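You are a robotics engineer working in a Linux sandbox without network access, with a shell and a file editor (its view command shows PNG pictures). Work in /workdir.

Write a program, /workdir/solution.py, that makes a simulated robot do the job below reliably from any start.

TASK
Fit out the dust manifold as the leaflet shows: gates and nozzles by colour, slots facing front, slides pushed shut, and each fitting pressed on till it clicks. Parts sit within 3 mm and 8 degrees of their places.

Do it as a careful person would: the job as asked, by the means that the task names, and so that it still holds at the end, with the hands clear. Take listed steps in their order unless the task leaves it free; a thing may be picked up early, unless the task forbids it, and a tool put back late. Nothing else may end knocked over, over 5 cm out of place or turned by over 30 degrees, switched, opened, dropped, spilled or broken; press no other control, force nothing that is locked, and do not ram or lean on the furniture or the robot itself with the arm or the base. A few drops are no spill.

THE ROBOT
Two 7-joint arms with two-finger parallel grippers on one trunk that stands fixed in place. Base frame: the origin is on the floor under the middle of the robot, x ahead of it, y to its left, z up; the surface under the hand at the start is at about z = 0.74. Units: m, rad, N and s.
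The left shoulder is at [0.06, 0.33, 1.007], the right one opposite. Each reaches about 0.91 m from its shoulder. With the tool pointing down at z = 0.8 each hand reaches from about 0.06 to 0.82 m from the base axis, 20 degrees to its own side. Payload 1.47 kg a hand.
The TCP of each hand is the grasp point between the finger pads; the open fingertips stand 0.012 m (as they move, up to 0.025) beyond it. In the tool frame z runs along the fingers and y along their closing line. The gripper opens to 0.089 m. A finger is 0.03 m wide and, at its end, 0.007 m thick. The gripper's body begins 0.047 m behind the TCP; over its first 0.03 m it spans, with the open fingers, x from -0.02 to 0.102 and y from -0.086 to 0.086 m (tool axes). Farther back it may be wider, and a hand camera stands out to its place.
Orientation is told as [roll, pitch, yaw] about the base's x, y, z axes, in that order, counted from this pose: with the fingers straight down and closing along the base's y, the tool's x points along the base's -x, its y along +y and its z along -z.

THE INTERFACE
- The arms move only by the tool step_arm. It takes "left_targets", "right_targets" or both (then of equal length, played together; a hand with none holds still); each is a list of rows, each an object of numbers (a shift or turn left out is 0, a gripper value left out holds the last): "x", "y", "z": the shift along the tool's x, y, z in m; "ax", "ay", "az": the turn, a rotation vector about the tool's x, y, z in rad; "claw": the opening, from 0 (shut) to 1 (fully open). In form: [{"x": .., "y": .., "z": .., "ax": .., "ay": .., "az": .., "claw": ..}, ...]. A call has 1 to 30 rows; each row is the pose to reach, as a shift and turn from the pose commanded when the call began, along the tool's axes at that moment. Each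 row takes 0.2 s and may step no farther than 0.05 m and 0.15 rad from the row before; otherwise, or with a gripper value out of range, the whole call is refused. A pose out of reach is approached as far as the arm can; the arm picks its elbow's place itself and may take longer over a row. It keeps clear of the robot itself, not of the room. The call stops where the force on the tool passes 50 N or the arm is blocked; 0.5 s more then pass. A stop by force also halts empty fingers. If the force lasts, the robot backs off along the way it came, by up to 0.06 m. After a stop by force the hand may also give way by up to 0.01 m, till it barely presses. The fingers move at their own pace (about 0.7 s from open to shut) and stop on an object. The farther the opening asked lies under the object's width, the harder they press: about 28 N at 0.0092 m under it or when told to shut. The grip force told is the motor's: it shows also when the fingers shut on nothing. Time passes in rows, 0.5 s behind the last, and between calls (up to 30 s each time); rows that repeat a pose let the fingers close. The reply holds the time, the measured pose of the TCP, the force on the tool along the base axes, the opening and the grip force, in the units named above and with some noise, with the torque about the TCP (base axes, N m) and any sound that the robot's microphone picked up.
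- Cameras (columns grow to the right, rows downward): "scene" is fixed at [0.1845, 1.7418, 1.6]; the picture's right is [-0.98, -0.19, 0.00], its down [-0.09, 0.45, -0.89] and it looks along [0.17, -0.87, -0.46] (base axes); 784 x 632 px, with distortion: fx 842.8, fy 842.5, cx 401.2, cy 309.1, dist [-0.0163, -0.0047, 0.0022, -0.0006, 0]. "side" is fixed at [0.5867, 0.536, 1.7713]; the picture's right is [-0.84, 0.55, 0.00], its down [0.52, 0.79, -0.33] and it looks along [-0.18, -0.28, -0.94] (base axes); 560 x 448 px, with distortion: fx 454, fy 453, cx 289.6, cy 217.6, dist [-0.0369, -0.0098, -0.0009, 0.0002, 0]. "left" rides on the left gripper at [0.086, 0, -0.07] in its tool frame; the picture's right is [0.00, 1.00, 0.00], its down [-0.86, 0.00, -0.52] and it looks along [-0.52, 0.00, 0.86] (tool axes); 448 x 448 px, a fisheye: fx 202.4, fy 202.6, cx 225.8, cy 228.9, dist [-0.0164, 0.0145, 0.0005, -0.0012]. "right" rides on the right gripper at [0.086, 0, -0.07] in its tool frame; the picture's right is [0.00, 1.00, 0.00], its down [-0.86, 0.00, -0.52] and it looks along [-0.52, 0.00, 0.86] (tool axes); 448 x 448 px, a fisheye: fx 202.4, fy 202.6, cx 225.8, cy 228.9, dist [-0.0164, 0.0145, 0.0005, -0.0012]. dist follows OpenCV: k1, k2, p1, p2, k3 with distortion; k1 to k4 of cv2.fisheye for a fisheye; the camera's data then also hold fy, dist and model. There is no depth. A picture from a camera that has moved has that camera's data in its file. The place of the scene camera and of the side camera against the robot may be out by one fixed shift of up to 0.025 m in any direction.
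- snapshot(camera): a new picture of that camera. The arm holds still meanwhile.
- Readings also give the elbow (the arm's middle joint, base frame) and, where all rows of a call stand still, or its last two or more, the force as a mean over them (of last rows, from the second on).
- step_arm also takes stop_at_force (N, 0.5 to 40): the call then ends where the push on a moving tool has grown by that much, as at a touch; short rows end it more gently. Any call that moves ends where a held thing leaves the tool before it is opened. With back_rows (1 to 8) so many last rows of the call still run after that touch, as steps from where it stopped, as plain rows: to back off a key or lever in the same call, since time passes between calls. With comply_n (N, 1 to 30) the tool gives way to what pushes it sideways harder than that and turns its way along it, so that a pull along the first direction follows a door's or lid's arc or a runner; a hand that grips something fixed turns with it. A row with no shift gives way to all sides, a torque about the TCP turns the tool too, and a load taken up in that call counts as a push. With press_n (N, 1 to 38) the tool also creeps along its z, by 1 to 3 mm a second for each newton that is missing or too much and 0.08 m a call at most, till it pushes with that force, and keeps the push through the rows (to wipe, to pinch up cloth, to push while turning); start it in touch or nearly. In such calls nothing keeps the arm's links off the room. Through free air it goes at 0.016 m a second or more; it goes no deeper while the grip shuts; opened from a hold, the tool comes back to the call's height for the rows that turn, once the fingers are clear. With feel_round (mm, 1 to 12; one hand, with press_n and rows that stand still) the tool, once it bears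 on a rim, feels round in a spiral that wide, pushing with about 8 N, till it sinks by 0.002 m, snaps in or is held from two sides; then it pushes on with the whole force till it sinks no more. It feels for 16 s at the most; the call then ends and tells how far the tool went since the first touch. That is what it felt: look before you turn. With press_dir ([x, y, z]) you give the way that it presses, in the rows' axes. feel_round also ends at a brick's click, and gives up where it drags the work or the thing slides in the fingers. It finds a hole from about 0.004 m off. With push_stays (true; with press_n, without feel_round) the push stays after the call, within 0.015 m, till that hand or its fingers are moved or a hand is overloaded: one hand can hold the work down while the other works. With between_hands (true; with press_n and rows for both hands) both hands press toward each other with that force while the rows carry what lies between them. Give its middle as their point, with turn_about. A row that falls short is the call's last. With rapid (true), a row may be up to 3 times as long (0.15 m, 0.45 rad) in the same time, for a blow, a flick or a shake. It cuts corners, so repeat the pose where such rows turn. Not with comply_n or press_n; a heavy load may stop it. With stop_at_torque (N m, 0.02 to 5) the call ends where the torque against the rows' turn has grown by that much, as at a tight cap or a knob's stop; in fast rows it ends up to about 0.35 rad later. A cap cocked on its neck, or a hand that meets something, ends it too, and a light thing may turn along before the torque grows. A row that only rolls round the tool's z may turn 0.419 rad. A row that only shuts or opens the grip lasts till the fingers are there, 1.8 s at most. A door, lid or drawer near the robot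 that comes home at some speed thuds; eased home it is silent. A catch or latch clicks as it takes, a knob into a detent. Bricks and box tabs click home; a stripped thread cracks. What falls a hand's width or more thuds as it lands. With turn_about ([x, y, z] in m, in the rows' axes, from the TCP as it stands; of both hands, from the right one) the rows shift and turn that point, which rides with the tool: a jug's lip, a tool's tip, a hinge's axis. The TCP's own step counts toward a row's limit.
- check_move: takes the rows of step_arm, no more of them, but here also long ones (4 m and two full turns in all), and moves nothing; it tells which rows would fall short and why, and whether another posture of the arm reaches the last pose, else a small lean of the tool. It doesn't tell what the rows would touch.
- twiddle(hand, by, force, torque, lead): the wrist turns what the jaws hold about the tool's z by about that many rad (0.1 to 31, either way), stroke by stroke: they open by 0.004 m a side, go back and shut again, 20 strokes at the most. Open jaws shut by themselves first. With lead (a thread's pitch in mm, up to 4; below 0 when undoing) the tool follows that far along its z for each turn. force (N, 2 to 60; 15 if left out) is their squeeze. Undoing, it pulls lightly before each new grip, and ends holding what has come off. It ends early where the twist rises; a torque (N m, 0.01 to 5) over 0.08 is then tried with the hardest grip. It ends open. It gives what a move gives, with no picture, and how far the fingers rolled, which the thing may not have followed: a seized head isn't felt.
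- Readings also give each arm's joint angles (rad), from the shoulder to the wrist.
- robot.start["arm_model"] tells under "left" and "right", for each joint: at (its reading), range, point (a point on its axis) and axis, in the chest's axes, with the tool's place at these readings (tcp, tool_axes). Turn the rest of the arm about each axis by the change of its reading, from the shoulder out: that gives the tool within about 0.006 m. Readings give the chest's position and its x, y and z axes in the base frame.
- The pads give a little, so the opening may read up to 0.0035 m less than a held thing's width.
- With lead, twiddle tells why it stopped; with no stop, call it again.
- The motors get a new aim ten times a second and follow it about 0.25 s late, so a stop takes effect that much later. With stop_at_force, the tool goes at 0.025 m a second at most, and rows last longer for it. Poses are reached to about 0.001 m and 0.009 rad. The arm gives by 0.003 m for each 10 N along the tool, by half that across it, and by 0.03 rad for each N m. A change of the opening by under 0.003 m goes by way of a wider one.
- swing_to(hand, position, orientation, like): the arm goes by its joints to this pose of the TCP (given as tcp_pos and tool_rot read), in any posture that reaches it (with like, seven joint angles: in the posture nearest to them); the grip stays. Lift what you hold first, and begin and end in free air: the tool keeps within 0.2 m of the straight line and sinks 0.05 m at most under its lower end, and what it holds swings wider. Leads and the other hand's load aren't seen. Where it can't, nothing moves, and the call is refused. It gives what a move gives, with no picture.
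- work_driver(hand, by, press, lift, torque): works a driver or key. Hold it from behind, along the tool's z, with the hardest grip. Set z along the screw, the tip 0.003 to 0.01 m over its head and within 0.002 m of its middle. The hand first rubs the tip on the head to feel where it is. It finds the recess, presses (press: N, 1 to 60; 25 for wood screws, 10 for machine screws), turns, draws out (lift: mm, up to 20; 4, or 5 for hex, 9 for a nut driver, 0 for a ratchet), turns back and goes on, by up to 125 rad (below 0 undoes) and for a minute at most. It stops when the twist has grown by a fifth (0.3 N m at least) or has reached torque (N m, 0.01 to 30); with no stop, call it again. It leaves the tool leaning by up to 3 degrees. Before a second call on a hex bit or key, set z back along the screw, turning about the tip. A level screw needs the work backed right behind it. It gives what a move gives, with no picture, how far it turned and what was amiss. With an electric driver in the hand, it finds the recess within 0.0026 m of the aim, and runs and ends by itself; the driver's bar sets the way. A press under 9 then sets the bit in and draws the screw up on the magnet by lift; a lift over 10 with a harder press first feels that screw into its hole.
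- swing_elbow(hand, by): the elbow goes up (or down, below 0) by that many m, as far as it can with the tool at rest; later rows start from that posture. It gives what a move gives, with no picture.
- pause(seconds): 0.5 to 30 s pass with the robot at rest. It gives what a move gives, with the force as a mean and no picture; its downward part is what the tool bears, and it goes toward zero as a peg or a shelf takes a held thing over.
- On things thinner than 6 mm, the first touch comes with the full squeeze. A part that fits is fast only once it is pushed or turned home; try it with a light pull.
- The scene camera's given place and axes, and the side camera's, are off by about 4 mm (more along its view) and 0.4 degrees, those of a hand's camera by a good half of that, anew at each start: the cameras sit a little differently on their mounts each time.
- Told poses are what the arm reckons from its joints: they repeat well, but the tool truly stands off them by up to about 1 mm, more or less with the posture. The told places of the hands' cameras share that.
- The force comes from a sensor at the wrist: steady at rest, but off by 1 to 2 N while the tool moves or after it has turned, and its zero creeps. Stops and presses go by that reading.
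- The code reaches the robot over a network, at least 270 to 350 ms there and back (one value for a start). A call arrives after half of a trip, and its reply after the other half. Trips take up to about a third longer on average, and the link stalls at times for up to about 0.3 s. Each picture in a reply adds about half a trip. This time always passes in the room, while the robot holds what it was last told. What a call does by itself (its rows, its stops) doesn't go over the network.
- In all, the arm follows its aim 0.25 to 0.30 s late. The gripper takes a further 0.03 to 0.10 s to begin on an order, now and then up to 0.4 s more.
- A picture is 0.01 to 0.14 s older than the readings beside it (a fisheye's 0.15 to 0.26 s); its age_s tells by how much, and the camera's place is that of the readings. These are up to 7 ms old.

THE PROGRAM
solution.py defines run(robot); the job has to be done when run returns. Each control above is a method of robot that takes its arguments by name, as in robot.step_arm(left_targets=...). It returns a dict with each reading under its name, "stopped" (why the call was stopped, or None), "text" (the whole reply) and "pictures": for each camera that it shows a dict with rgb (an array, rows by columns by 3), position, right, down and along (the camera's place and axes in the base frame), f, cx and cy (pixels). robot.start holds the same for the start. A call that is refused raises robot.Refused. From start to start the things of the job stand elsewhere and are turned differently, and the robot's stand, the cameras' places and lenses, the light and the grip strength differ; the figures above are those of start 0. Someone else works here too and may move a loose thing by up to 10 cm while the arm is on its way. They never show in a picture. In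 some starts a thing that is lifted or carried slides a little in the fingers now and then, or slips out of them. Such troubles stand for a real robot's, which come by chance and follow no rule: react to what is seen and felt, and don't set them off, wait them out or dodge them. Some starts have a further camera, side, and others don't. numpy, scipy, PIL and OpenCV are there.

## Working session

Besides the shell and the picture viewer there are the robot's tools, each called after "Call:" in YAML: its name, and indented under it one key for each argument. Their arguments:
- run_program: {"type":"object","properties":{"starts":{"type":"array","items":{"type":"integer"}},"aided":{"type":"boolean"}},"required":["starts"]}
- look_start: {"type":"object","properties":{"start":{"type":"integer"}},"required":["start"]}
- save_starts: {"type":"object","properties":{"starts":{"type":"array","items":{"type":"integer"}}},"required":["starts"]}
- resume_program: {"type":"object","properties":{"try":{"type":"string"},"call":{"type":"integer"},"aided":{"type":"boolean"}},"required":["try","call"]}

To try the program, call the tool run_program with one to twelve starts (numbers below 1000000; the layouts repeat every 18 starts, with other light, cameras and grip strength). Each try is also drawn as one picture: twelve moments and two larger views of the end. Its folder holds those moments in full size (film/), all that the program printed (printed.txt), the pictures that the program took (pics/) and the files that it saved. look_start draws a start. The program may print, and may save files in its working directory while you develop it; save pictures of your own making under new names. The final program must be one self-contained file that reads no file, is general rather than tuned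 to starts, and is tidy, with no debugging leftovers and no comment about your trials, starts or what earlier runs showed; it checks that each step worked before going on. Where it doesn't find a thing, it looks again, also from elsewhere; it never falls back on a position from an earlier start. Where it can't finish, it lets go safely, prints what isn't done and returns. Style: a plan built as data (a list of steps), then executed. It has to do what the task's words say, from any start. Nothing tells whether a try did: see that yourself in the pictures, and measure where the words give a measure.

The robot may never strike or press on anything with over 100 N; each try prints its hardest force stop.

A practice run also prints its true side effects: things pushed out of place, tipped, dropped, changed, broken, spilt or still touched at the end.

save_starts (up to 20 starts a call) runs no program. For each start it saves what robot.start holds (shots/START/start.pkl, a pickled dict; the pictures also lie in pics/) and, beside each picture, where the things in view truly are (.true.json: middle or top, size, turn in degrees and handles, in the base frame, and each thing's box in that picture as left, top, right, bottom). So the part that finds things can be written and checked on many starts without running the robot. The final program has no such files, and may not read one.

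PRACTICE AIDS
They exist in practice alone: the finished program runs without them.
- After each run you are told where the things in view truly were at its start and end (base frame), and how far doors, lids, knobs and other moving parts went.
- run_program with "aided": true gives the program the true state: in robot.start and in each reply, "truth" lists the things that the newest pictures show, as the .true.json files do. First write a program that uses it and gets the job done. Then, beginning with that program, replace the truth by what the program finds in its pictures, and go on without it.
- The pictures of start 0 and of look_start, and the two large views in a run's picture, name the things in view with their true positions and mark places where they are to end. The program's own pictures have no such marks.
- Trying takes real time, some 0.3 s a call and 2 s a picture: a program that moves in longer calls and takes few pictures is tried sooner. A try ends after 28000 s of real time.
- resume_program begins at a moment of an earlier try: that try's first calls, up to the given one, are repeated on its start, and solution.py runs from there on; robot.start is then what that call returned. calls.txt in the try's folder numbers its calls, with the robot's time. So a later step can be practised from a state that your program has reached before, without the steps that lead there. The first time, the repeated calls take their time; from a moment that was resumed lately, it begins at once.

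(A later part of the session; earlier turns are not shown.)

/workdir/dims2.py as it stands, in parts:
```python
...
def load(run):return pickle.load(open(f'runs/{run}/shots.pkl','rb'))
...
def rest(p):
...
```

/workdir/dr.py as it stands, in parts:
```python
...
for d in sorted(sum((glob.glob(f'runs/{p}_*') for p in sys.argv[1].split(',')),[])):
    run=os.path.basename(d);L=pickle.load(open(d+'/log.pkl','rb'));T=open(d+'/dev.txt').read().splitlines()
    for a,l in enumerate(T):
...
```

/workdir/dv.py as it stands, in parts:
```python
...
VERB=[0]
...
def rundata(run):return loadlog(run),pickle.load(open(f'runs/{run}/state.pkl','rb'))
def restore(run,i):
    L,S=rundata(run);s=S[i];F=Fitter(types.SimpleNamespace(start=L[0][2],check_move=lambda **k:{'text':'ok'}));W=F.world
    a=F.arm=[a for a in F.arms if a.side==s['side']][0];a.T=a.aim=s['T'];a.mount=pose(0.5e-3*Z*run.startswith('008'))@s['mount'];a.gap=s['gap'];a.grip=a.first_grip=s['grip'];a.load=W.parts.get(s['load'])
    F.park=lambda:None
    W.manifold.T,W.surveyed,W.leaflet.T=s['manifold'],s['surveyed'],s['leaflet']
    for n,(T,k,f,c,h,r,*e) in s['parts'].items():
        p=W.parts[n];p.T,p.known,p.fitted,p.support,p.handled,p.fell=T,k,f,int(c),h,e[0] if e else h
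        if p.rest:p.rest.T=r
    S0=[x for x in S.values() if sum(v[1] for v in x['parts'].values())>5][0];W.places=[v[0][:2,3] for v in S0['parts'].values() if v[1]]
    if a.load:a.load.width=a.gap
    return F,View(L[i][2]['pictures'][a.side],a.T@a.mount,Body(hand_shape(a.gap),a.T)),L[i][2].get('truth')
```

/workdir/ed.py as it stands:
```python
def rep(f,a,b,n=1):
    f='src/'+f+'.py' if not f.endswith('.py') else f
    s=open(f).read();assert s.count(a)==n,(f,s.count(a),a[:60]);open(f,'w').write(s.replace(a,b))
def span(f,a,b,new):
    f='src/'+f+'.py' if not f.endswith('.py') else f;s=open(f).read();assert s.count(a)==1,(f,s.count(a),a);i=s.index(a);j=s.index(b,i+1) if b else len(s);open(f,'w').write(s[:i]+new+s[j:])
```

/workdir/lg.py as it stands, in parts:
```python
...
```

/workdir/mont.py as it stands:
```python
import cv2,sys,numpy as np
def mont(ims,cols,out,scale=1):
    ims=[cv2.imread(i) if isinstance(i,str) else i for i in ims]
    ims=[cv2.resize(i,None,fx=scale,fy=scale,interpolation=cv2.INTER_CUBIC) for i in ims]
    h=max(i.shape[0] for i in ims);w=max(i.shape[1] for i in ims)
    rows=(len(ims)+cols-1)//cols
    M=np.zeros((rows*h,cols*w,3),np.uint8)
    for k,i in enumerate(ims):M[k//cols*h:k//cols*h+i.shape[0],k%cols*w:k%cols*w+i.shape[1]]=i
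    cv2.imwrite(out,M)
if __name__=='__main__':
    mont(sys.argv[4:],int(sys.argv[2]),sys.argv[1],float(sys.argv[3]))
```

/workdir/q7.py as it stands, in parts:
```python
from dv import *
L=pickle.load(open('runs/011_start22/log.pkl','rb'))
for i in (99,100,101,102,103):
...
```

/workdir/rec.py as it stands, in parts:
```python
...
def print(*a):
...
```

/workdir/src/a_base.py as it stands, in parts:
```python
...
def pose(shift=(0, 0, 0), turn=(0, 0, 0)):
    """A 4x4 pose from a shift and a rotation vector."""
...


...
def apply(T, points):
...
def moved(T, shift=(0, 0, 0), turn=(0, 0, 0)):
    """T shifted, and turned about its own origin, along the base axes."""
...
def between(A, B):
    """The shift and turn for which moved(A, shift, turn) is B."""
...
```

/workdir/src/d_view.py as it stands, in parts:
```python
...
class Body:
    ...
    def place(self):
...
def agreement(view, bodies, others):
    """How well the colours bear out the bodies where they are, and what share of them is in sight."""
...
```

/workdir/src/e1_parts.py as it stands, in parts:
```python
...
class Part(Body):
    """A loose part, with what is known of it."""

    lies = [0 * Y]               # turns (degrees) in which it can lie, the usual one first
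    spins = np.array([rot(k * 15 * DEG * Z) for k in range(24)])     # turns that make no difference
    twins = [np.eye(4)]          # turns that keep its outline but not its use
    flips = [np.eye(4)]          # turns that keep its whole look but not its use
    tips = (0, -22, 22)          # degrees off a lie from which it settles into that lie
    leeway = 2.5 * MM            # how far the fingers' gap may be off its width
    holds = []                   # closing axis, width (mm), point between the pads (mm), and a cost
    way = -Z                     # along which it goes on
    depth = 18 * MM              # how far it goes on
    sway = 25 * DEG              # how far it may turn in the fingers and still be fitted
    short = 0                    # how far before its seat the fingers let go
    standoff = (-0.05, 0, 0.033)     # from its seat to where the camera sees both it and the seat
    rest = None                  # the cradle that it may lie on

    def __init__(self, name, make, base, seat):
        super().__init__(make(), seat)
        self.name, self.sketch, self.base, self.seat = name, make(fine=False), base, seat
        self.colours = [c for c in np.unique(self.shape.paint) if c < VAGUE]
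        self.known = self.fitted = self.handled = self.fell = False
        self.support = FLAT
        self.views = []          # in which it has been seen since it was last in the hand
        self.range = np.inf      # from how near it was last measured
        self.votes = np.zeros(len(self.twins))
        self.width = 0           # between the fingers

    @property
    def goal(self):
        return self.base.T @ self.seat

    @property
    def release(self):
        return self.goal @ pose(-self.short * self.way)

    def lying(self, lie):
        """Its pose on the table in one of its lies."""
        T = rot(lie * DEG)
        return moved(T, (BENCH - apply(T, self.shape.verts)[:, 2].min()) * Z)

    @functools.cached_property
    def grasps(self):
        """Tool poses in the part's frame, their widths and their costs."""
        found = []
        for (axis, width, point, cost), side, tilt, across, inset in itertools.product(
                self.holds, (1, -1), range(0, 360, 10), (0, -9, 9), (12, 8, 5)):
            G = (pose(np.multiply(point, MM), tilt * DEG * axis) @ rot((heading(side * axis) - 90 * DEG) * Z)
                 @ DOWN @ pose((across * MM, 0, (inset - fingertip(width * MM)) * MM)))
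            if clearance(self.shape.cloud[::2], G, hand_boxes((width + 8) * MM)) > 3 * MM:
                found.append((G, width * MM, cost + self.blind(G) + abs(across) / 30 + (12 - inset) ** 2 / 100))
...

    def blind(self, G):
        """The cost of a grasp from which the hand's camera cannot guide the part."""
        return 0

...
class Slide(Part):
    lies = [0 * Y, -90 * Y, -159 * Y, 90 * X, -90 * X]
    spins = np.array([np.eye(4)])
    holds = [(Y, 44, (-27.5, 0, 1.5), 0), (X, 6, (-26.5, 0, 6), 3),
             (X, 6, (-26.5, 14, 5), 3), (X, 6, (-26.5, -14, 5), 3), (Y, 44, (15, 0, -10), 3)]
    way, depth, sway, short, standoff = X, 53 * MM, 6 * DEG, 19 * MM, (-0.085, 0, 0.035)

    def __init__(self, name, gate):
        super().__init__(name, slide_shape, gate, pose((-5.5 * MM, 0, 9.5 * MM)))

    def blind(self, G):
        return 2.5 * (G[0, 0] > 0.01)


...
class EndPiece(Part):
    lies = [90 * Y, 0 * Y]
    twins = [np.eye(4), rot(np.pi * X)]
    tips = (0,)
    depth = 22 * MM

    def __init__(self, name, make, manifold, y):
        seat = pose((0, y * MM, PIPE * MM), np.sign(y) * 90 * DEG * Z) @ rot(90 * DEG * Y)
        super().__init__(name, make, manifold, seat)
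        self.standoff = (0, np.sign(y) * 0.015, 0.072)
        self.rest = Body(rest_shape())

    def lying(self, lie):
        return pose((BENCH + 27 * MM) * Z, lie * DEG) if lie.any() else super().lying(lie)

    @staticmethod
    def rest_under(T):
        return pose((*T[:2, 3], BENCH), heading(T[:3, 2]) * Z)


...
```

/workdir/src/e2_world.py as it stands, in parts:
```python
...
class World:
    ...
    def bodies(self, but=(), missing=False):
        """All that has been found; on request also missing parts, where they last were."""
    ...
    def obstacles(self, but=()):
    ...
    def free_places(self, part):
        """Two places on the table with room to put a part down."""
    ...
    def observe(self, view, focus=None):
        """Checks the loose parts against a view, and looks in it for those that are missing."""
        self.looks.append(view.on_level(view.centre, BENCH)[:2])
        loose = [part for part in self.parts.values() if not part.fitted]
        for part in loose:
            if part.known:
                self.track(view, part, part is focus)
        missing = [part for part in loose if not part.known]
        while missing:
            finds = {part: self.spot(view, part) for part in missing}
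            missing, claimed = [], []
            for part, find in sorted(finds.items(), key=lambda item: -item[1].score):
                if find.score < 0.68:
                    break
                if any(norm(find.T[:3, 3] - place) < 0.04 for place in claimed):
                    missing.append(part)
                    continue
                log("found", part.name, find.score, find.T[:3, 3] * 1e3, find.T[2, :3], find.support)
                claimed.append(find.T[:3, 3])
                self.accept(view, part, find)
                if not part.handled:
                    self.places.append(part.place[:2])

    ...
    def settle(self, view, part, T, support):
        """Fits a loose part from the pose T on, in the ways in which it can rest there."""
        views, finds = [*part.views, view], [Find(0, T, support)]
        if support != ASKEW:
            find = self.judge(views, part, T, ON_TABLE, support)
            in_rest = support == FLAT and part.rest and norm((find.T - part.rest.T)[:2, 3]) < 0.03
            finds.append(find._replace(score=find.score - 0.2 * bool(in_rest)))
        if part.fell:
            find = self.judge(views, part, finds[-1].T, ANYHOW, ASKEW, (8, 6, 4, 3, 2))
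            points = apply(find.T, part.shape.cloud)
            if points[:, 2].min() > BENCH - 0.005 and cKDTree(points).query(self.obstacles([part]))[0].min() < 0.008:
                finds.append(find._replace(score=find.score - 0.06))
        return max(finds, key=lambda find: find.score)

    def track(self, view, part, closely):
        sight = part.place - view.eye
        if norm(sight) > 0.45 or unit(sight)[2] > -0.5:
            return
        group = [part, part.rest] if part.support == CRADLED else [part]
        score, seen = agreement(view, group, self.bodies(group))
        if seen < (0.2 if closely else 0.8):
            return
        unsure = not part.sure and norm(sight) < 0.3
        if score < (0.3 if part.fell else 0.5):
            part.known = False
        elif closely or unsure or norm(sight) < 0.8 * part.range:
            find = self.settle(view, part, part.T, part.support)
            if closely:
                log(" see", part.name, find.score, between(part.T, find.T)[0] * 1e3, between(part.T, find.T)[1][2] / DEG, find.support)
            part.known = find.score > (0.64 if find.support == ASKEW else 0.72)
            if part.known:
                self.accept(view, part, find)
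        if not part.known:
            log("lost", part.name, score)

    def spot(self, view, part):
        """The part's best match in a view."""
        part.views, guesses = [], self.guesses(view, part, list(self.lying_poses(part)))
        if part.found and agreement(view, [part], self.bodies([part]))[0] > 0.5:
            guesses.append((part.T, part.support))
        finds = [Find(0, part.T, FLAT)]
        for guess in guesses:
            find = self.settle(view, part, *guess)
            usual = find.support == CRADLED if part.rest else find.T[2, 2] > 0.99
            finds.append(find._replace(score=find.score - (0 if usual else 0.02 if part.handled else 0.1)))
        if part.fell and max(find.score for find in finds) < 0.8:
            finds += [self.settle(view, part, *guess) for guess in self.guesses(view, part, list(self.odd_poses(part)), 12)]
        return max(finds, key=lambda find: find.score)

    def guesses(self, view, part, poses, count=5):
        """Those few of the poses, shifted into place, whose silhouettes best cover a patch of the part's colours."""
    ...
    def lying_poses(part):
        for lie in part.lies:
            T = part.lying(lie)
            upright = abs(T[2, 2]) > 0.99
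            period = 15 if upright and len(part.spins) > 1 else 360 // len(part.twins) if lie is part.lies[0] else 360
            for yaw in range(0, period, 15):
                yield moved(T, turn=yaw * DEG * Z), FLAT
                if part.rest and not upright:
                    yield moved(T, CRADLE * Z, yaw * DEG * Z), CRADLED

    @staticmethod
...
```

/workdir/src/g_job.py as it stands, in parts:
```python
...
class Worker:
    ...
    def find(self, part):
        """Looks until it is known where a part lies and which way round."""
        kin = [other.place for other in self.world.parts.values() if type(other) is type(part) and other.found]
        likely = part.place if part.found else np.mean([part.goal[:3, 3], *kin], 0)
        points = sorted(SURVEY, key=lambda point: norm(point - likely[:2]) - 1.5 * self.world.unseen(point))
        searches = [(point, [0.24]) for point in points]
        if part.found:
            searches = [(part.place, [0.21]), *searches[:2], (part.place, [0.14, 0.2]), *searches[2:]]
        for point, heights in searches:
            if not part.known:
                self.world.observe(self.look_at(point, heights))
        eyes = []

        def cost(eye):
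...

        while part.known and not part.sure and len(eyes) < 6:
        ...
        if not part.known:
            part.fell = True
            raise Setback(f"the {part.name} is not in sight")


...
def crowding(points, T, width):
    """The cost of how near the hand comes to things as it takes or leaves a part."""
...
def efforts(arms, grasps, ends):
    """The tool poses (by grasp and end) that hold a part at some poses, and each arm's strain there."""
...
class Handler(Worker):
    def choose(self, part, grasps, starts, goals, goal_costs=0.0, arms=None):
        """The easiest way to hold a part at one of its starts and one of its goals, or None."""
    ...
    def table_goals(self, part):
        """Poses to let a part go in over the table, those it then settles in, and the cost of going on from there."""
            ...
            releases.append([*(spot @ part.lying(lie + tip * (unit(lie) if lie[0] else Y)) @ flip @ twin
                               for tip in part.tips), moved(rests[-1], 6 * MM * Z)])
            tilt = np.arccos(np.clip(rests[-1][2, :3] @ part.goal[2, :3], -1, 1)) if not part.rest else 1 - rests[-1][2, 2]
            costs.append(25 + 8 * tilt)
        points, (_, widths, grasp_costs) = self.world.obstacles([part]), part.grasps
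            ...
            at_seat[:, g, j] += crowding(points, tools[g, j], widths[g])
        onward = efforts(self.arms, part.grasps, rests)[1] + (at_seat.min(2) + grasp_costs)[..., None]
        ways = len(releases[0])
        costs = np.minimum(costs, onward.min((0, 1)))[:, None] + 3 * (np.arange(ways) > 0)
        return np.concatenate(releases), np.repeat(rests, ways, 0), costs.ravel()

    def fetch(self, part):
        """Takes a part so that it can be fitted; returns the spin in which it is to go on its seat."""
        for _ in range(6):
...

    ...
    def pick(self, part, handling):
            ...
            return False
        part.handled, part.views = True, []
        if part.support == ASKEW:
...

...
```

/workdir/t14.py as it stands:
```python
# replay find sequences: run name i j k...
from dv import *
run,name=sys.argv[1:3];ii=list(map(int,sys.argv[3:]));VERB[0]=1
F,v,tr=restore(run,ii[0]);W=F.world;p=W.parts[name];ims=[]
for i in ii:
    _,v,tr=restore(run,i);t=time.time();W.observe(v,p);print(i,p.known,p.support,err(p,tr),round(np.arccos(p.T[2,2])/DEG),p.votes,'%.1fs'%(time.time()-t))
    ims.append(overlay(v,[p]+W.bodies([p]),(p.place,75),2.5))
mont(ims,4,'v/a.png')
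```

View /workdir/v/a.png

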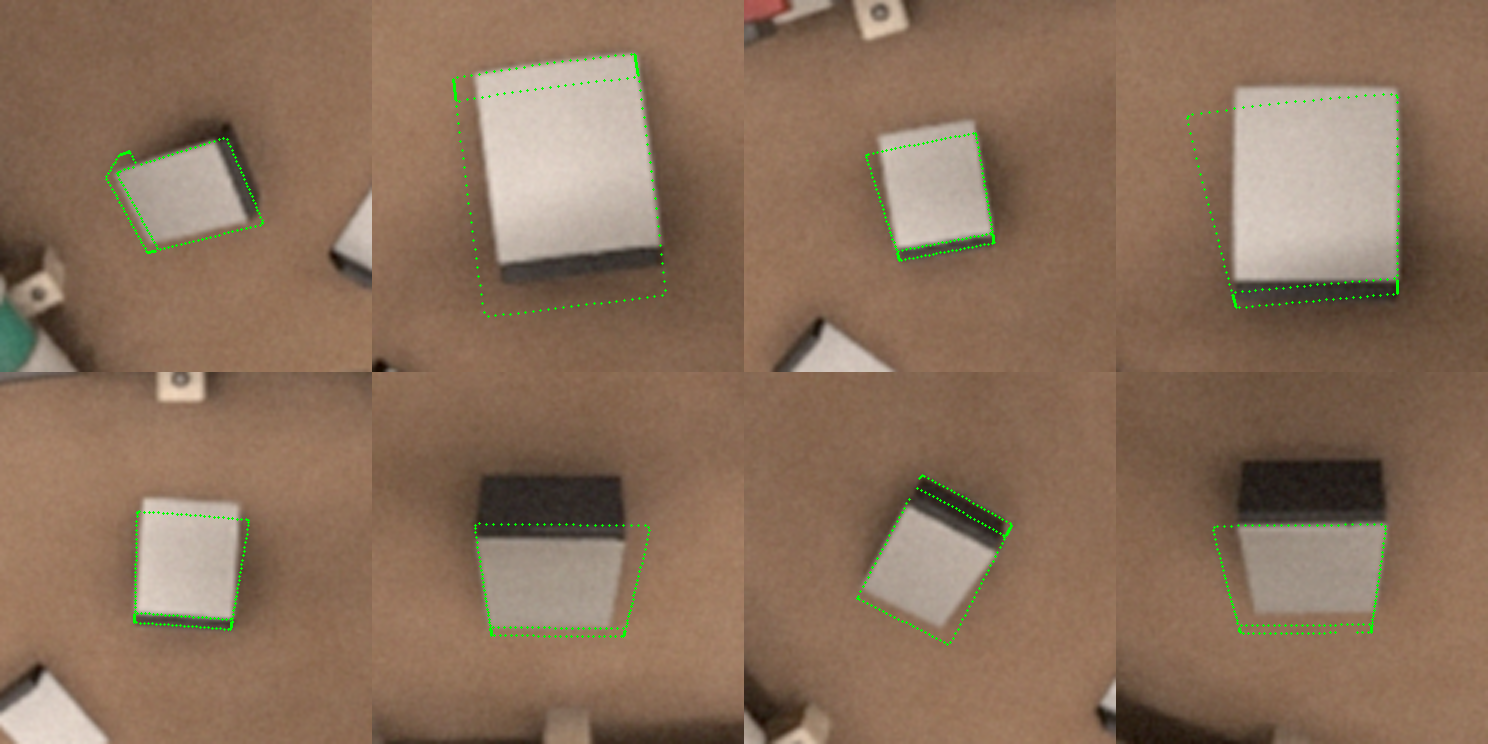

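```bash
cd /workdir && sed -i 's/-159 \* Y/160 * Y/' src/e1_parts.py && python t18.py | sed 's/np.float..//g' | grep -v true; cat t9.py
```

```text
204 [0.517, 0.288, 0.742] 85.0 160 [(0, -13, 0.81), (160, -5, 0.9), (0, 165, 0.74)]
208 [0.517, 0.288, 0.742] 85.0 160 [(160, -5, 0.89), (0, -4, 0.65)]
211 [0.517, 0.288, 0.742] 85.0 160 [(160, -5, 0.95), (0, -5, 0.73)]
215 [0.517, 0.288, 0.742] 85.0 160 [(160, -5, 0.91), (0, -4, 0.64)]
218 [0.517, 0.288, 0.742] 85.0 160 [(160, -5, 0.95), (0, -5, 0.73)]
223 [0.517, 0.288, 0.742] 85.0 160 [(160, -5, 0.92), (0, -5, 0.77)]
274 [0.499, 0.245, 0.742] 120.0 160 [(0, 29, 0.78), (160, 30, 0.92)]
278 [0.499, 0.245, 0.742] 120.0 160 [(160, 30, 0.9), (0, 30, 0.75)]
# regrasp chains from every lie
from dv import *
VERB[0]=int(sys.argv[3]) if len(sys.argv)>3 else 0
run=sys.argv[1];L,S=rundata(run);rs=np.random.default_rng(1)
for n in sys.argv[2].split(','):
    i=max(i for i,s in S.items() if not s['parts'][n][4]);F,v,tr=restore(run,i);p=F.world.parts[n];p0=p.place.copy()
    for a in F.arms:a.swivel=0
    for lie,flip in itertools.product(p.lies,p.twins if p.rest else p.flips):
        p.T=pose(p0*(1,1,0),rs.uniform(0,6.3)*Z)@p.lying(lie)@flip;t=time.time();out=[];keep=p.rest and p.rest.T
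        if p.rest:p.rest.T=np.eye(4)
        for k in range(4):
            out.append('%.0f'%(np.arccos(np.clip(p.T[2,2],-1,1))/DEG))
            h=F.choose(p,p.grasps,p.T@p.spins,p.release@p.spins)
            if h:out.append('OK w%.0f'%(h.width*1e3));break
            r,s,c=F.table_goals(p);h=F.choose(p,p.grasps,p.T@p.spins,r,c)
            if not h:out.append('STUCK');break
            out.append('(w%.0f rel%.0f c%.0f)'%(h.width*1e3,np.arccos(np.clip(r[h.goal][2,2],-1,1))/DEG,c[h.goal]));p.T=s[h.goal]
        print(n,lie,*out,'%.0fs'%(time.time()-t),flush=True)
```

```bash
cd /workdir && sed -i 's/for a in F.arms:a.swivel=0/for a in F.arms:a.swivel=a.contorted=0;a.swing=lambda T:None/' t9.py && (python t9.py 011_start33 "yellow gate's slide,red gate,blue gate" & python t9.py 010_start21 "red gate's slide,yellow nozzle,end cap,hose cuff" > v/o.txt; wait; cat v/o.txt)
```

```text
yellow gate's slide [0. 0. 0.] 0 OK w44 1s
red gate's slide [0. 0. 0.] 0 OK w44 1sTraceback (most recent call last):
  File "/workdir/t9.py", line 15, in <module>
    r,s,c=F.table_goals(p);h=F.choose(p,p.grasps,p.T@p.spins,r,c)
                             ~~~~~~~~^^^^^^^^^^^^^^^^^^^^^^^^^^^^
  File "src/g_job.py", line 231, in choose
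    if not self.can_follow(arms[a], stations):
           ~~~~~~~~~~~~~~~^^^^^^^^^^^^^^^^^^^
  File "src/g_job.py", line 49, in can_follow
    self.use(arm, stations[0])
    ~~~~~~~~^^^^^^^^^^^^^^^^^^
  File "src/g_job.py", line 42, in use
    with contextlib.suppress(self.robot.Refused):
                             ^^^^^^^^^^^^^^^^^^
AttributeError: 'types.SimpleNamespace' object has no attribute 'Refused'
Traceback (most recent call last):
  File "/workdir/t9.py", line 15, in <module>
    r,s,c=F.table_goals(p);h=F.choose(p,p.grasps,p.T@p.spins,r,c)
                             ~~~~~~~~^^^^^^^^^^^^^^^^^^^^^^^^^^^^
  File "src/g_job.py", line 231, in choose
    if not self.can_follow(arms[a], stations):
           ~~~~~~~~~~~~~~~^^^^^^^^^^^^^^^^^^^
  File "src/g_job.py", line 49, in can_follow
    self.use(arm, stations[0])
    ~~~~~~~~^^^^^^^^^^^^^^^^^^
  File "src/g_job.py", line 42, in use
    with contextlib.suppress(self.robot.Refused):
                             ^^^^^^^^^^^^^^^^^^
AttributeError: 'types.SimpleNamespace' object has no attribute 'Refused'
```

```bash
cd /workdir && sed -i "s/types.SimpleNamespace(start=L\[0\]\[2\],check_move/types.SimpleNamespace(start=L[0][2],Refused=KeyError,check_move/" dv.py && (python t9.py 011_start33 "yellow gate's slide,red gate,blue gate" & python t9.py 010_start21 "red gate's slide,yellow nozzle,end cap,hose cuff" > v/o.txt; wait; cat v/o.txt)
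```

```text
yellow gate's slide [0. 0. 0.] 0 OK w44 1s
yellow gate's slide [ -0. -90.  -0.] 90 (w44 rel22 c4) 0 OK w44 5s
yellow gate's slide [  0. 160.   0.] 160 (w44 rel160 c47) 160 (w44 rel160 c47) 160 (w44 rel160 c47) 160 (w44 rel160 c47) 17s
yellow gate's slide [90.  0.  0.] 90 OK w6 0s
yellow gate's slide [-90.  -0.  -0.] 90 OK w6 0s
red gate [0. 0. 0.] 0 OK w58 2s
red gate [0. 0. 0.] 180 (w58 rel90 c4) 90 OK w58 10s
red gate [ 0. 66.  0.] 66 OK w56 0s
red gate [ 0. 66.  0.] 114 (w56 rel66 c4) 66 OK w56 12s
red gate [ 0. 90.  0.] 90 OK w56 0s
red gate [ 0. 90.  0.] 90 OK w56 0s
blue gate [0. 0. 0.] 0 OK w58 2s
blue gate [0. 0. 0.] 180 (w56 rel90 c6) 90 OK w56 12s
blue gate [ 0. 66.  0.] 66 OK w56 0s
blue gate [ 0. 66.  0.] 114 OK w56 0s
blue gate [ 0. 90.  0.] 90 OK w56 0s
blue gate [ 0. 90.  0.] 90 OK w56 1s
red gate's slide [0. 0. 0.] 0 OK w44 1s
red gate's slide [ -0. -90.  -0.] 90 (w44 rel22 c4) 0 OK w44 4s
red gate's slide [  0. 160.   0.] 160 (w44 rel160 c47) 160 (w44 rel160 c47) 160 (w44 rel160 c47) 160 (w44 rel160 c47) 16s
red gate's slide [90.  0.  0.] 90 OK w6 0s
red gate's slide [-90.  -0.  -0.] 90 OK w6 0s
yellow nozzle [0. 0. 0.] 0 OK w34 2s
yellow nozzle [  0.   102.15   0.  ] 102 OK w48 1s
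yellow nozzle [  0. 180.   0.] 180 (w48 rel102 c5) 102 (w48 rel102 c5) 102 (w48 rel102 c5) 102 (w48 rel102 c5) 64s
end cap [ 0. 90.  0.] 90 OK w54 3s
end cap [ 0. 90.  0.] 90 OK w54 3s
end cap [0. 0. 0.] 0 OK w54 1s
end cap [0. 0. 0.] 180 (w54 rel90 c1) 90 OK w54 13s
hose cuff [ 0. 90.  0.] 90 OK w54 4s
hose cuff [ 0. 90.  0.] 90 OK w54 3s
hose cuff [0. 0. 0.] 0 OK w54 3s
hose cuff [0. 0. 0.] 180 (w54 rel90 c1) 90 OK w54 21s
```

```bash
cd /workdir && python - <<'E'
from ed import *
rep('e1_parts',"""    holds = [(Y, 44, (-27.5, 0, 1.5), 0), (X, 6, (-26.5, 0, 6), 3),
             (X, 6, (-26.5, 14, 5), 3), (X, 6, (-26.5, -14, 5), 3), (Y, 44, (15, 0, -10), 3)]""","""    holds = [(Y, 44, (-27.5, 0, 1.5), 0), (Y, 44, (-2, 0, -10), 3), (Y, 44, (15, 0, -10), 3),
             (X, 6, (-26.5, 0, 6), 3), (X, 6, (-26.5, 14, 5), 3), (X, 6, (-26.5, -14, 5), 3)]""")
E
cat > t19.py <<'E'
from dv import *
VERB[0]=1
run='010_start21';L,S=rundata(run);n='yellow nozzle'
i=max(i for i,s in S.items() if not s['parts'][n][4]);F,v,tr=restore(run,i);p=F.world.parts[n];p0=p.place.copy()
for a in F.arms:a.swivel=a.contorted=0;a.swing=lambda T:None
p.T=pose(p0*(1,1,0))@p.lying(p.lies[2])
t=time.time();r,s,c=F.table_goals(p);print(time.time()-t);h=F.choose(p,p.grasps,p.T@p.spins,r,c);print(time.time()-t);p.T=s[h.goal];print(p.T,F.world.manifold.place)
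pts=F.world.obstacles([p]);T,st=efforts(F.arms,p.grasps,[p.T]);U,su=efforts(F.arms,p.grasps,p.release@p.spins)
for g in np.flatnonzero((st[:,:,0]+su.min(2)).min(0)<np.inf):
    print(g,p.grasps[0][g][:3,3]*1e3,st[:,g,0],crowding(pts,T[g,0],p.grasps[1][g]),np.min([su[:,g,j]+crowding(pts,U[g,j],p.grasps[1][g]) for j in range(24)],0))
E
(python t9.py 011_start33 "yellow gate's slide,blue gate's slide" > v/o.txt & python t19.py | grep -v "inf inf\]$" | head -30; wait; cat v/o.txt)
```

```text
15.180343627929688
 plan left 7.37 2 [-0.49  0.49  1.36] [ 0.57 -0.33  1.89] [ -6.18   0.   -20.37] 48.00
15.905173778533936
[[-0.11 -0.87  0.49  0.54]
 [-0.18  0.5   0.85  0.04]
 [-0.98  0.   -0.21  0.76]
 [ 0.    0.    0.    1.  ]] [0.69 0.04 0.74]
275 [-9.89  0.    3.1 ] [ inf 1.12] inf [ 7.36 13.49]
762 [-15.69   0.    28.06] [ inf 1.12] inf [4.87 2.61]
770 [-19.66   0.    23.75] [ inf 1.69] inf [2.4  2.24]
776 [-16.61   0.    24.79] [ inf 2.38] inf [1.64 1.61]
777 [-18.54   0.    27.09] [ inf 2.38] inf [1.38 1.35]
yellow gate's slide [0. 0. 0.] 0 OK w44 1s
yellow gate's slide [ -0. -90.  -0.] 90 (w44 rel22 c4) 0 OK w44 6s
yellow gate's slide [  0. 160.   0.] 160 (w44 rel112 c41) 90 (w44 rel22 c4) 0 OK w44 12s
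yellow gate's slide [90.  0.  0.] 90 OK w6 0s
yellow gate's slide [-90.  -0.  -0.] 90 OK w6 0s
blue gate's slide [0. 0. 0.] 0 OK w44 1s
blue gate's slide [ -0. -90.  -0.] 90 (w44 rel22 c3) 0 OK w44 6s
blue gate's slide [  0. 160.   0.] 160 (w44 rel160 c47) 160 (w44 rel160 c47) 160 (w44 rel160 c47) 160 (w44 rel160 c47) 22s
blue gate's slide [90.  0.  0.] 90 OK w6 0s
blue gate's slide [-90.  -0.  -0.] 90 OK w6 0s
```

```bash
cd /workdir && python - <<'E'
from ed import *
rep('e1_parts',"""    tips = (0, -22, 22)          # degrees off a lie from which it settles into that lie\n""","")
rep('e1_parts','''    @functools.cached_property
    def grasps(self):''','''    def tips(self, lie):
        """Degrees off a lie from which it settles into that lie."""
        return 0, -22, 22

    @functools.cached_property
    def grasps(self):''')
rep('e1_parts','''    def blind(self, G):
        return 2.5''','''    def tips(self, lie):
        return super().tips(lie) if lie.any() else (0, 25, 62)

    def blind(self, G):
        return 2.5''')
rep('e1_parts',"    tips = (0,)\n","")
rep('e1_parts','''    @staticmethod
    def rest_under''','''    def tips(self, lie):
        return (0,)

    @staticmethod
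    def rest_under''')
rep('g_job',"for tip in part.tips)","for tip in part.tips(lie))")
span('g_job','''        onward = efforts(self.arms, part.grasps, rests)''','''        return np.concatenate(releases)''','''        tools, at_rest = efforts(self.arms, part.grasps, rests)
        onward = (at_rest + (at_seat.min(2) + grasp_costs)[..., None]).min(0)
        for (_, j), g in np.ndenumerate(onward.argsort(0)[:4]):
            if onward[g, j] < costs[j]:
                costs[j] = min(costs[j], onward[g, j] + crowding(points, tools[g, j], widths[g]))
        ways = len(releases[0])
        costs = np.add.outer(costs, 3 * (np.arange(ways) > 0))
''')
E
(python t9.py 011_start33 "yellow gate's slide,blue gate's slide,red nozzle" > v/o.txt & python t9.py 010_start21 "red gate's slide,yellow nozzle,blue nozzle"; wait; cat v/o.txt) | grep -v "\] [0-9]* OK"
```

```text
red gate's slide [ -0. -90.  -0.] 90 (w44 rel90 c38) 90 (w44 rel90 c38) 90 (w44 rel90 c38) 90 (w44 rel90 c38) 22s
red gate's slide [  0. 160.   0.] 160 (w44 rel62 c4) 0 OK w44 6s
yellow nozzle [  0. 180.   0.] 180 (w48 rel102 c6) 102 OK w34 18s
blue nozzle [ 0.   99.95  0.  ] 100 (w48 rel100 c5) 100 OK w38 17s
blue nozzle [  0. 180.   0.] 180 (w48 rel100 c5) 100 OK w38 16s
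yellow gate's slide [ -0. -90.  -0.] 90 (w44 rel90 c38) 90 (w44 rel90 c38) 90 (w44 rel90 c38) 90 (w44 rel90 c38) 25s
yellow gate's slide [  0. 160.   0.] 160 (w44 rel112 c41) 90 (w44 rel90 c38) 90 (w44 rel90 c38) 90 (w44 rel90 c38) 26s
blue gate's slide [ -0. -90.  -0.] 90 (w44 rel90 c38) 90 (w44 rel90 c38) 90 (w44 rel90 c38) 90 (w44 rel90 c38) 25s
blue gate's slide [  0. 160.   0.] 160 (w44 rel160 c47) 160 (w44 rel62 c4) 0 OK w44 12s
red nozzle [  0. 180.   0.] 180 (w48 rel105 c6) 105 OK w28 20s
```

```bash
cd /workdir && python - <<'E'
from ed import *
rep('e1_parts',"(0, 25, 62)","(0, -22, -40, 22, 45, 68)")
span('g_job','''        ways = len(releases[0])''','''
    def fetch''','''        ways = [(T, rest, cost + 3 * (k > 0)) for poses, rest, cost in zip(releases, rests, costs) for k, T in enumerate(poses)]
        return [np.array(column) for column in zip(*ways)]
''')
E
cat > t19.py <<'E'
from dv import *
run='011_start33';L,S=rundata(run);n="yellow gate's slide"
i=max(i for i,s in S.items() if not s['parts'][n][4]);F,v,tr=restore(run,i);p=F.world.parts[n];p0=p.place.copy()
for a in F.arms:a.swivel=a.contorted=0;a.swing=lambda T:None
r,s,c=F.table_goals(p);print(F.world.manifold.place,F.world.free_places(p))
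for p0 in (p0,np.array([.517,.288,0]),np.array([.56,.24,0])):
  for lie in p.lies[1:3]:
    o=[]
    for yaw in range(0,360,30):
        p.T=pose(p0*(1,1,0),yaw*DEG*Z)@p.lying(lie);h=F.choose(p,p.grasps,p.T@p.spins,r,c)
        o.append('%d'%round(np.arccos(r[h.goal][2,2])/DEG) if h else '-')
    print(p0,lie,*o)
E
python t19.py
```

```text
[0.64 0.24 0.74] [array([0.49, 0.23]), array([0.55, 0.49])]
[0.47 0.19 0.75] [ -0. -90.  -0.] 40 40 40 40 40 40 40 40 40 40 40 40
[0.47 0.19 0.75] [  0. 160.   0.] 160 160 68 68 68 68 68 68 68 68 68 112
[0.52 0.29 0.  ] [ -0. -90.  -0.] 40 40 40 40 40 40 40 40 40 40 40 40
[0.52 0.29 0.  ] [  0. 160.   0.] 112 160 112 68 68 68 68 68 68 68 160 160
[0.56 0.24 0.  ] [ -0. -90.  -0.] 40 40 40 - 40 40 40 40 40 - 40 40
[0.56 0.24 0.  ] [  0. 160.   0.] 112 112 112 - 68 68 68 68 68 - 112 160
```

```bash
cd /workdir && grep -H "PRINT" runs/011_*/dev.txt | grep -v "left the fingers\|PRINT calls\|fitted out" | sed 's|runs/011_start||; s|/dev.txt||; s/PRINT [^:]*: //' | cut -c1-110; python dr.py 011 | head -90 | cut -c1-140
```

```text
22:102 the left arm did not get there: it fell short
22:105 the left arm did not get there: it fell short
22:108 the left arm did not get there: it fell short
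22:110 press on the blue gate, slot to the front; shut the red gate with a slide; shut the yellow gate with a 
23:172 the red gate's slide did not go into its slot
23:229 the red gate's slide did not go into its slot
23:252 shut the red gate with a slide; shut the yellow gate with a slide; shut the blue gate with a slide; pre
24:198 the red gate's slide did not go into its slot
25:478 the hose cuff is not in sight
25:517 the hose cuff is not in sight
25:556 the hose cuff is not in sight
25:607 the hose cuff is not in sight
25:658 the hose cuff is not in sight
25:709 the hose cuff is not in sight
25:760 the hose cuff is not in sight
26:385 the hose cuff is not in sight
26:424 the hose cuff is not in sight
26:463 the hose cuff is not in sight
26:514 the hose cuff is not in sight
26:565 the hose cuff is not in sight
26:616 the hose cuff is not in sight
26:667 the hose cuff is not in sight
27:261 the red nozzle is not in sight
27:302 the red nozzle is not in sight
27:343 the red nozzle is not in sight
27:453 the end cap is not in sight
27:492 the end cap is not in sight
27:531 the end cap is not in sight
27:641 the red nozzle is not in sight
27:697 the red nozzle is not in sight
27:753 the red nozzle is not in sight
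27:809 the red nozzle is not in sight
28:365 the hose cuff is not in sight
28:404 the hose cuff is not in sight
28:443 the hose cuff is not in sight
28:494 the hose cuff is not in sight
28:545 the hose cuff is not in sight
28:596 the hose cuff is not in sight
28:647 the hose cuff is not in sight
30:336 the yellow nozzle could not be taken
30:418 the yellow nozzle could not be taken
30:554 the end cap has slid too far in the fingers
30:597 the end cap did not click
30:654 the hose cuff is not in sight
30:663 the hose cuff is not in sight
30:672 the hose cuff is not in sight
30:693 the hose cuff is not in sight
30:714 the hose cuff is not in sight
30:735 the hose cuff is not in sight
30:756 the hose cuff is not in sight
31:396 the end cap is not in sight
31:435 the end cap is not in sight
31:474 the end cap is not in sight
31:508 the hose cuff is not in sight
31:529 the hose cuff is not in sight
31:550 the hose cuff is not in sight
31:601 the end cap is not in sight
31:652 the end cap is not in sight
31:703 the end cap is not in sight
31:754 the end cap is not in sight
32:117 the yellow gate is not in sight
32:160 the yellow gate is not in sight
32:203 the yellow gate is not in sight
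32:205 press on the yellow gate, slot to the front; press on the blue gate, slot to the front; shut the red ga
33:261 the yellow gate's slide did not go into its slot
33:286 shut the yellow gate with a slide; shut the blue gate with a slide; press on the red nozzle; press on t
22 99 T blast 643,39,882 -> 629,-47,765/180 
23 120 REAL slide 494,84,894 -> 529,39,751/0 thud
23 250 REAL slide 463,254,819 -> 492,304,751/0 
24 48 T blast 627,171,883 -> 630,180,765/0 
24 93 T blast 636,251,855 -> 637,287,765/0 
24 159 T slide 530,100,806 -> 516,113,755/6 
24 316 T nozzle 535,-119,831 -> 520,-152,767/0 
24 363 T nozzle 637,-132,918 -> 643,-154,765/0 
24 400 T cap 691,235,869 -> 711,227,767/90 thud
25 204 T blast 349,314,815 -> 301,382,765/0 
25 252 T slide 431,185,898 -> 467,220,751/0 
25 380 T nozzle 464,-85,830 -> 459,-132,765/0 
25 439 T cuff 541,-71,870 -> 119,-395,26/180 
26 68 T blast 550,610,803 -> 552,632,765/0 
26 212 T nozzle 546,239,894 -> 556,125,761/104 
26 346 T cuff 674,-30,832 -> 704,-63,773/90 
27 86 T blast 496,391,811 -> 471,441,765/0 
27 180 T slide 549,113,852 -> 575,123,751/0 
27 219 T nozzle 639,285,941 -> 205,169,21/104 thud
27 356 T nozzle 640,190,937 -> 564,281,767/0 thud
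27 414 T cap 693,493,856 -> 702,515,773/90 
27 544 T cuff 661,-67,860 -> 593,16,766/0 
28 208 T nozzle 622,-14,934 -> 615,-63,767/0 thud
28 248 T nozzle 570,-160,832 -> 529,-196,765/0 
28 285 T cap 680,300,865 -> 663,316,767/90 
28 326 T cuff 672,-171,816 -> 1058,-134,767/90 
29 150 T slide 447,91,796 -> 451,94,751/0 
30 75 T blast 579,402,852 -> 556,415,765/0 
30 225 T nozzle 636,48,835 -> 625,-7,769/0 
30 260 REAL nozzle 671,-81,927 -> 751,-165,767/180 
30 530 T cap 736,285,866 -> 732,338,754/180 
30 645 T cuff 720,-156,860 -> 730,-213,773/163 
31 49 T blast 518,291,882 -> 512,294,765/0 thud
31 90 T blast 472,513,803 -> 464,529,765/0 
31 131 T blast 476,293,836 -> 463,330,765/0 
31 197 T slide 380,288,797 -> 369,262,751/0 
31 268 T nozzle 494,171,852 -> 476,132,769/0 
31 320 T nozzle 514,19,878 -> 513,17,765/0 thud
31 357 T cap 576,415,838 -> 568,430,773/90 
31 487 T cuff 575,-54,859 -> 542,-136,776/170 
32 75 T blast 641,141,880 -> 412,422,28/65 
33 46 T blast 571,361,881 -> 506,227,765/0 
33 92 T blast 580,416,894 -> 577,428,765/0 
33 181 T slide 498,222,818 -> 519,214,751/0 
33 198 REAL slide 509,234,899 -> 517,288,742/160 
33 284 REAL slide 514,239,900 -> 526,236,751/0 
```

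```bash
cd /workdir && cat > e3.py <<'E'
from ed import *
rep('g_job',"costs.append(25 + 8 * tilt)","costs.append(30 + 8 * tilt + 3 * np.cos(norm(between(part.T, rests[-1])[1])))")
rep('e1_parts',"standoff = (-0.05, 0, 0.033)     #","standoff = (-0.07, 0, 0.033)     #")
rep('e1_parts',"(0, np.sign(y) * 0.015, 0.072)","(0, np.sign(y) * 0.04, 0.01)")
rep('e1_parts',"        self.support = FLAT\n","        self.support = FLAT\n        self.misses = 0          # close looks that did not bear it out, since it was last in the hand\n")
rep('e1_parts','''    def lying(self, lie):
        """Its pose''','''    @property
    def bar(self):
        """The score that a match has to reach; it drops as no better one turns up."""
        return 0.7 - 0.025 * min(self.misses, 4)

    def lying(self, lie):
        """Its pose''')
rep('g_job',"part.handled, part.views = True, []","part.handled, part.views, part.misses = True, [], 0")
rep('g_job',"""            part.fell = True
            raise""","""            part.fell, part.misses = True, part.misses + 1
            raise""")
f='e2_world'
rep(f,"""                if find.score < 0.68:
                    break
""","""                if find.score < part.bar - 0.02:
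                    continue
""")
rep(f,"""            part.known = find.score > (0.64 if find.support == ASKEW else 0.72)
""","""            part.known = find.score > part.bar + (-0.06 if find.support == ASKEW else 0.02)
            part.misses += closely and not part.known
""")
rep(f,"""            in_rest = support == FLAT and part.rest and norm((find.T - part.rest.T)[:2, 3]) < 0.03
            finds.append(find._replace(score=find.score - 0.2 * bool(in_rest)))
""","""            raised = apply(find.T, part.shape.verts)[:, 2].min() > BENCH + CRADLE / 2
            on_rest = support == CRADLED or bool(part.rest) and norm((find.T - part.rest.T)[:2, 3]) < 0.035
            finds.append(find._replace(score=find.score - 0.2 * (raised != on_rest)))
""")
rep(f,"""        if part.found and agreement(view, [part], self.bodies([part]))[0] > 0.5:
            guesses.append((part.T, part.support))
""","""        likely = [Find(agreement(view, [Body(part.shape, T)], self.bodies([part]))[0], T, support)
                  for T, support in self.likely_poses(part)]
        guesses += [find[1:] for find in sorted(likely, key=lambda find: -find.score)[:4] if find.score > 0.5]
""")
rep(f,"""                if part.rest and not upright:
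                    yield moved(T, CRADLE * Z, yaw * DEG * Z), CRADLED
""","""                if part.rest and not upright and not part.handled:
                    yield moved(T, CRADLE * Z, yaw * DEG * Z), CRADLED

    @staticmethod
    def likely_poses(part):
        \"\"\"Where it last was, and anywhere along its rest.\"\"\"
        if part.found:
            yield part.T, part.support
        if part.handled and part.rest and part.rest.found:
            for x, lie in itertools.product(np.linspace(-0.03, 0.03, 7), part.lies):
                yield part.rest.T @ pose((x, 0, CRADLE - BENCH)) @ part.lying(lie), FLAT if lie.any() else ASKEW
""")
rep(f,"usual = find.support == CRADLED if part.rest else find.T[2, 2] > 0.99","usual = find.support == CRADLED if part.rest else find.T[2, 2] > 0.99")
E
python e3.py; for r in "26 346" "27 414" "31 357" "30 645" "31 487" "30 530"; do set -- $r; python - $1 $2 <<'E'
import pickle,sys
S=pickle.load(open(f'runs/011_start{sys.argv[1]}/state.pkl','rb'));print(sys.argv[1],[i for i in S if i>int(sys.argv[2])][:6])
E
done
```

```text
26 [352, 355, 358, 361, 364, 367]
27 [420, 423, 426, 429, 432, 435]
31 [363, 366, 369, 372, 375, 378]
30 [651, 654, 660, 663, 669, 672]
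31 [493, 496, 499, 502, 505, 508]
30 [536, 540, 543, 547, 554, 565]
```

```bash
cd /workdir && python - <<'E'
from ed import *
rep('g_job',"""        part.handled, part.views, part.misses = True, [], 0
        if part.support == ASKEW:""","""        leaning = part.support == ASKEW
        part.handled, part.support, part.views, part.misses = True, FLAT, [], 0
        if leaning:""")
rep('dv.py',"=T,k,f,int(c),h,","=T,k,f,0 if h and c==1 else int(c),h,")
rep('t14.py',"mont(ims,4,'v/a.png')","mont(ims,4,'v/a.png');cv2.imwrite(f'v/a_{ii[0]}.png',np.hstack(ims))")
E
(python t14.py 011_start26 "hose cuff" 352 355; python t14.py 011_start27 "end cap" 420 423; python t14.py 011_start31 "end cap" 363 366) > v/o.txt & python t14.py 011_start30 "hose cuff" 651 654; python t14.py 011_start31 "hose cuff" 493 496;  python t14.py 011_start30 "end cap" 536 540; wait; cat v/o.txt; python -c "
import cv2,numpy as np
r=lambda i:cv2.imread(f'v/a_{i}.png')
cv2.imwrite('v/a.png',np.vstack([np.hstack([r(a),r(b)]) for a,b in((352,420),(363,651),(493,536))]))"
```

```text
found hose cuff 0.77 [ 729.64 -214.7   770.43] [-0.32  0.94  0.14] 2
651 True 2 (array([-0.36, -1.7 , -2.57]), np.float64(-9.721276605864333)) 82 [0. 0.] 7.1s
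 see hose cuff 0.56 [-1.62  1.29  1.94] -1.75 2
lost hose cuff 0.74
654 False 2 (array([-0.36, -1.7 , -2.57]), np.float64(-9.721276605864333)) 82 [0. 0.] 7.3s
found hose cuff 0.71 [ 542.22 -132.94  777.95] [-0.99  0.05 -0.1 ] 2
493 True 2 (array([0.22, 3.06, 1.95]), np.float64(-75.18095559984133)) 96 [0. 0.] 11.8s
 see hose cuff 0.75 [-0.65  0.25  0.31] 5.31 2
found end cap 0.87 [568.78 432.58 773.  ] [-1.  0.  0.] 0
496 True 2 (array([-0.43,  3.31,  2.26]), np.float64(-70.44779279941416)) 89 [0. 0.] 1.4s
found end cap 0.86 [732.51 339.69 754.  ] [0. 0. 1.] 0
536 True 0 (array([0.51, 1.69, 0.  ]), np.float64(175.0)) 0 [ 1. -1.] 1.4s
 see end cap 0.81 [-0.98 -2.42  0.  ] 0.76 0
540 True 0 (array([-0.47, -0.72,  0.  ]), np.float64(175.0)) 0 [ 2. -2.] 0.8s
found hose cuff 0.94 [703.71 -63.37 773.  ] [-1.  0.  0.] 0
352 True 0 (array([-0.29, -0.37,  0.  ]), np.float64(-165.12288252128616)) 90 [0. 0.] 0.8s
 see hose cuff 0.95 [ 0.26 -0.31  0.  ] 0.05 0
355 True 0 (array([-0.03, -0.68,  0.  ]), np.float64(-165.07419844534567)) 90 [0. 0.] 0.5s
found end cap 0.80 [702.25 515.16 773.  ] [-1.  0.  0.] 0
420 True 0 (array([0.25, 0.16, 0.  ]), np.float64(18.225686476917407)) 90 [ 0.53 -0.53] 1.5s
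 see end cap 0.84 [-0.18 -0.21  0.  ] 0.79 0
423 True 0 (array([ 0.07, -0.05,  0.  ]), np.float64(19.014383843868373)) 90 [ 0.53 -0.53] 1.0s
found end cap 0.77 [567.66 430.54 773.  ] [-1.  0.  0.] 0
363 True 0 (array([-0.34,  0.54,  0.  ]), np.float64(-159.78531618547544)) 90 [ 0.74 -0.74] 0.9s
 see end cap 0.80 [0.36 0.3  0.  ] 0.59 0
366 True 0 (array([0.02, 0.84, 0.  ]), np.float64(-159.19812244660818)) 90 [ 1.61 -1.61] 0.7s
```

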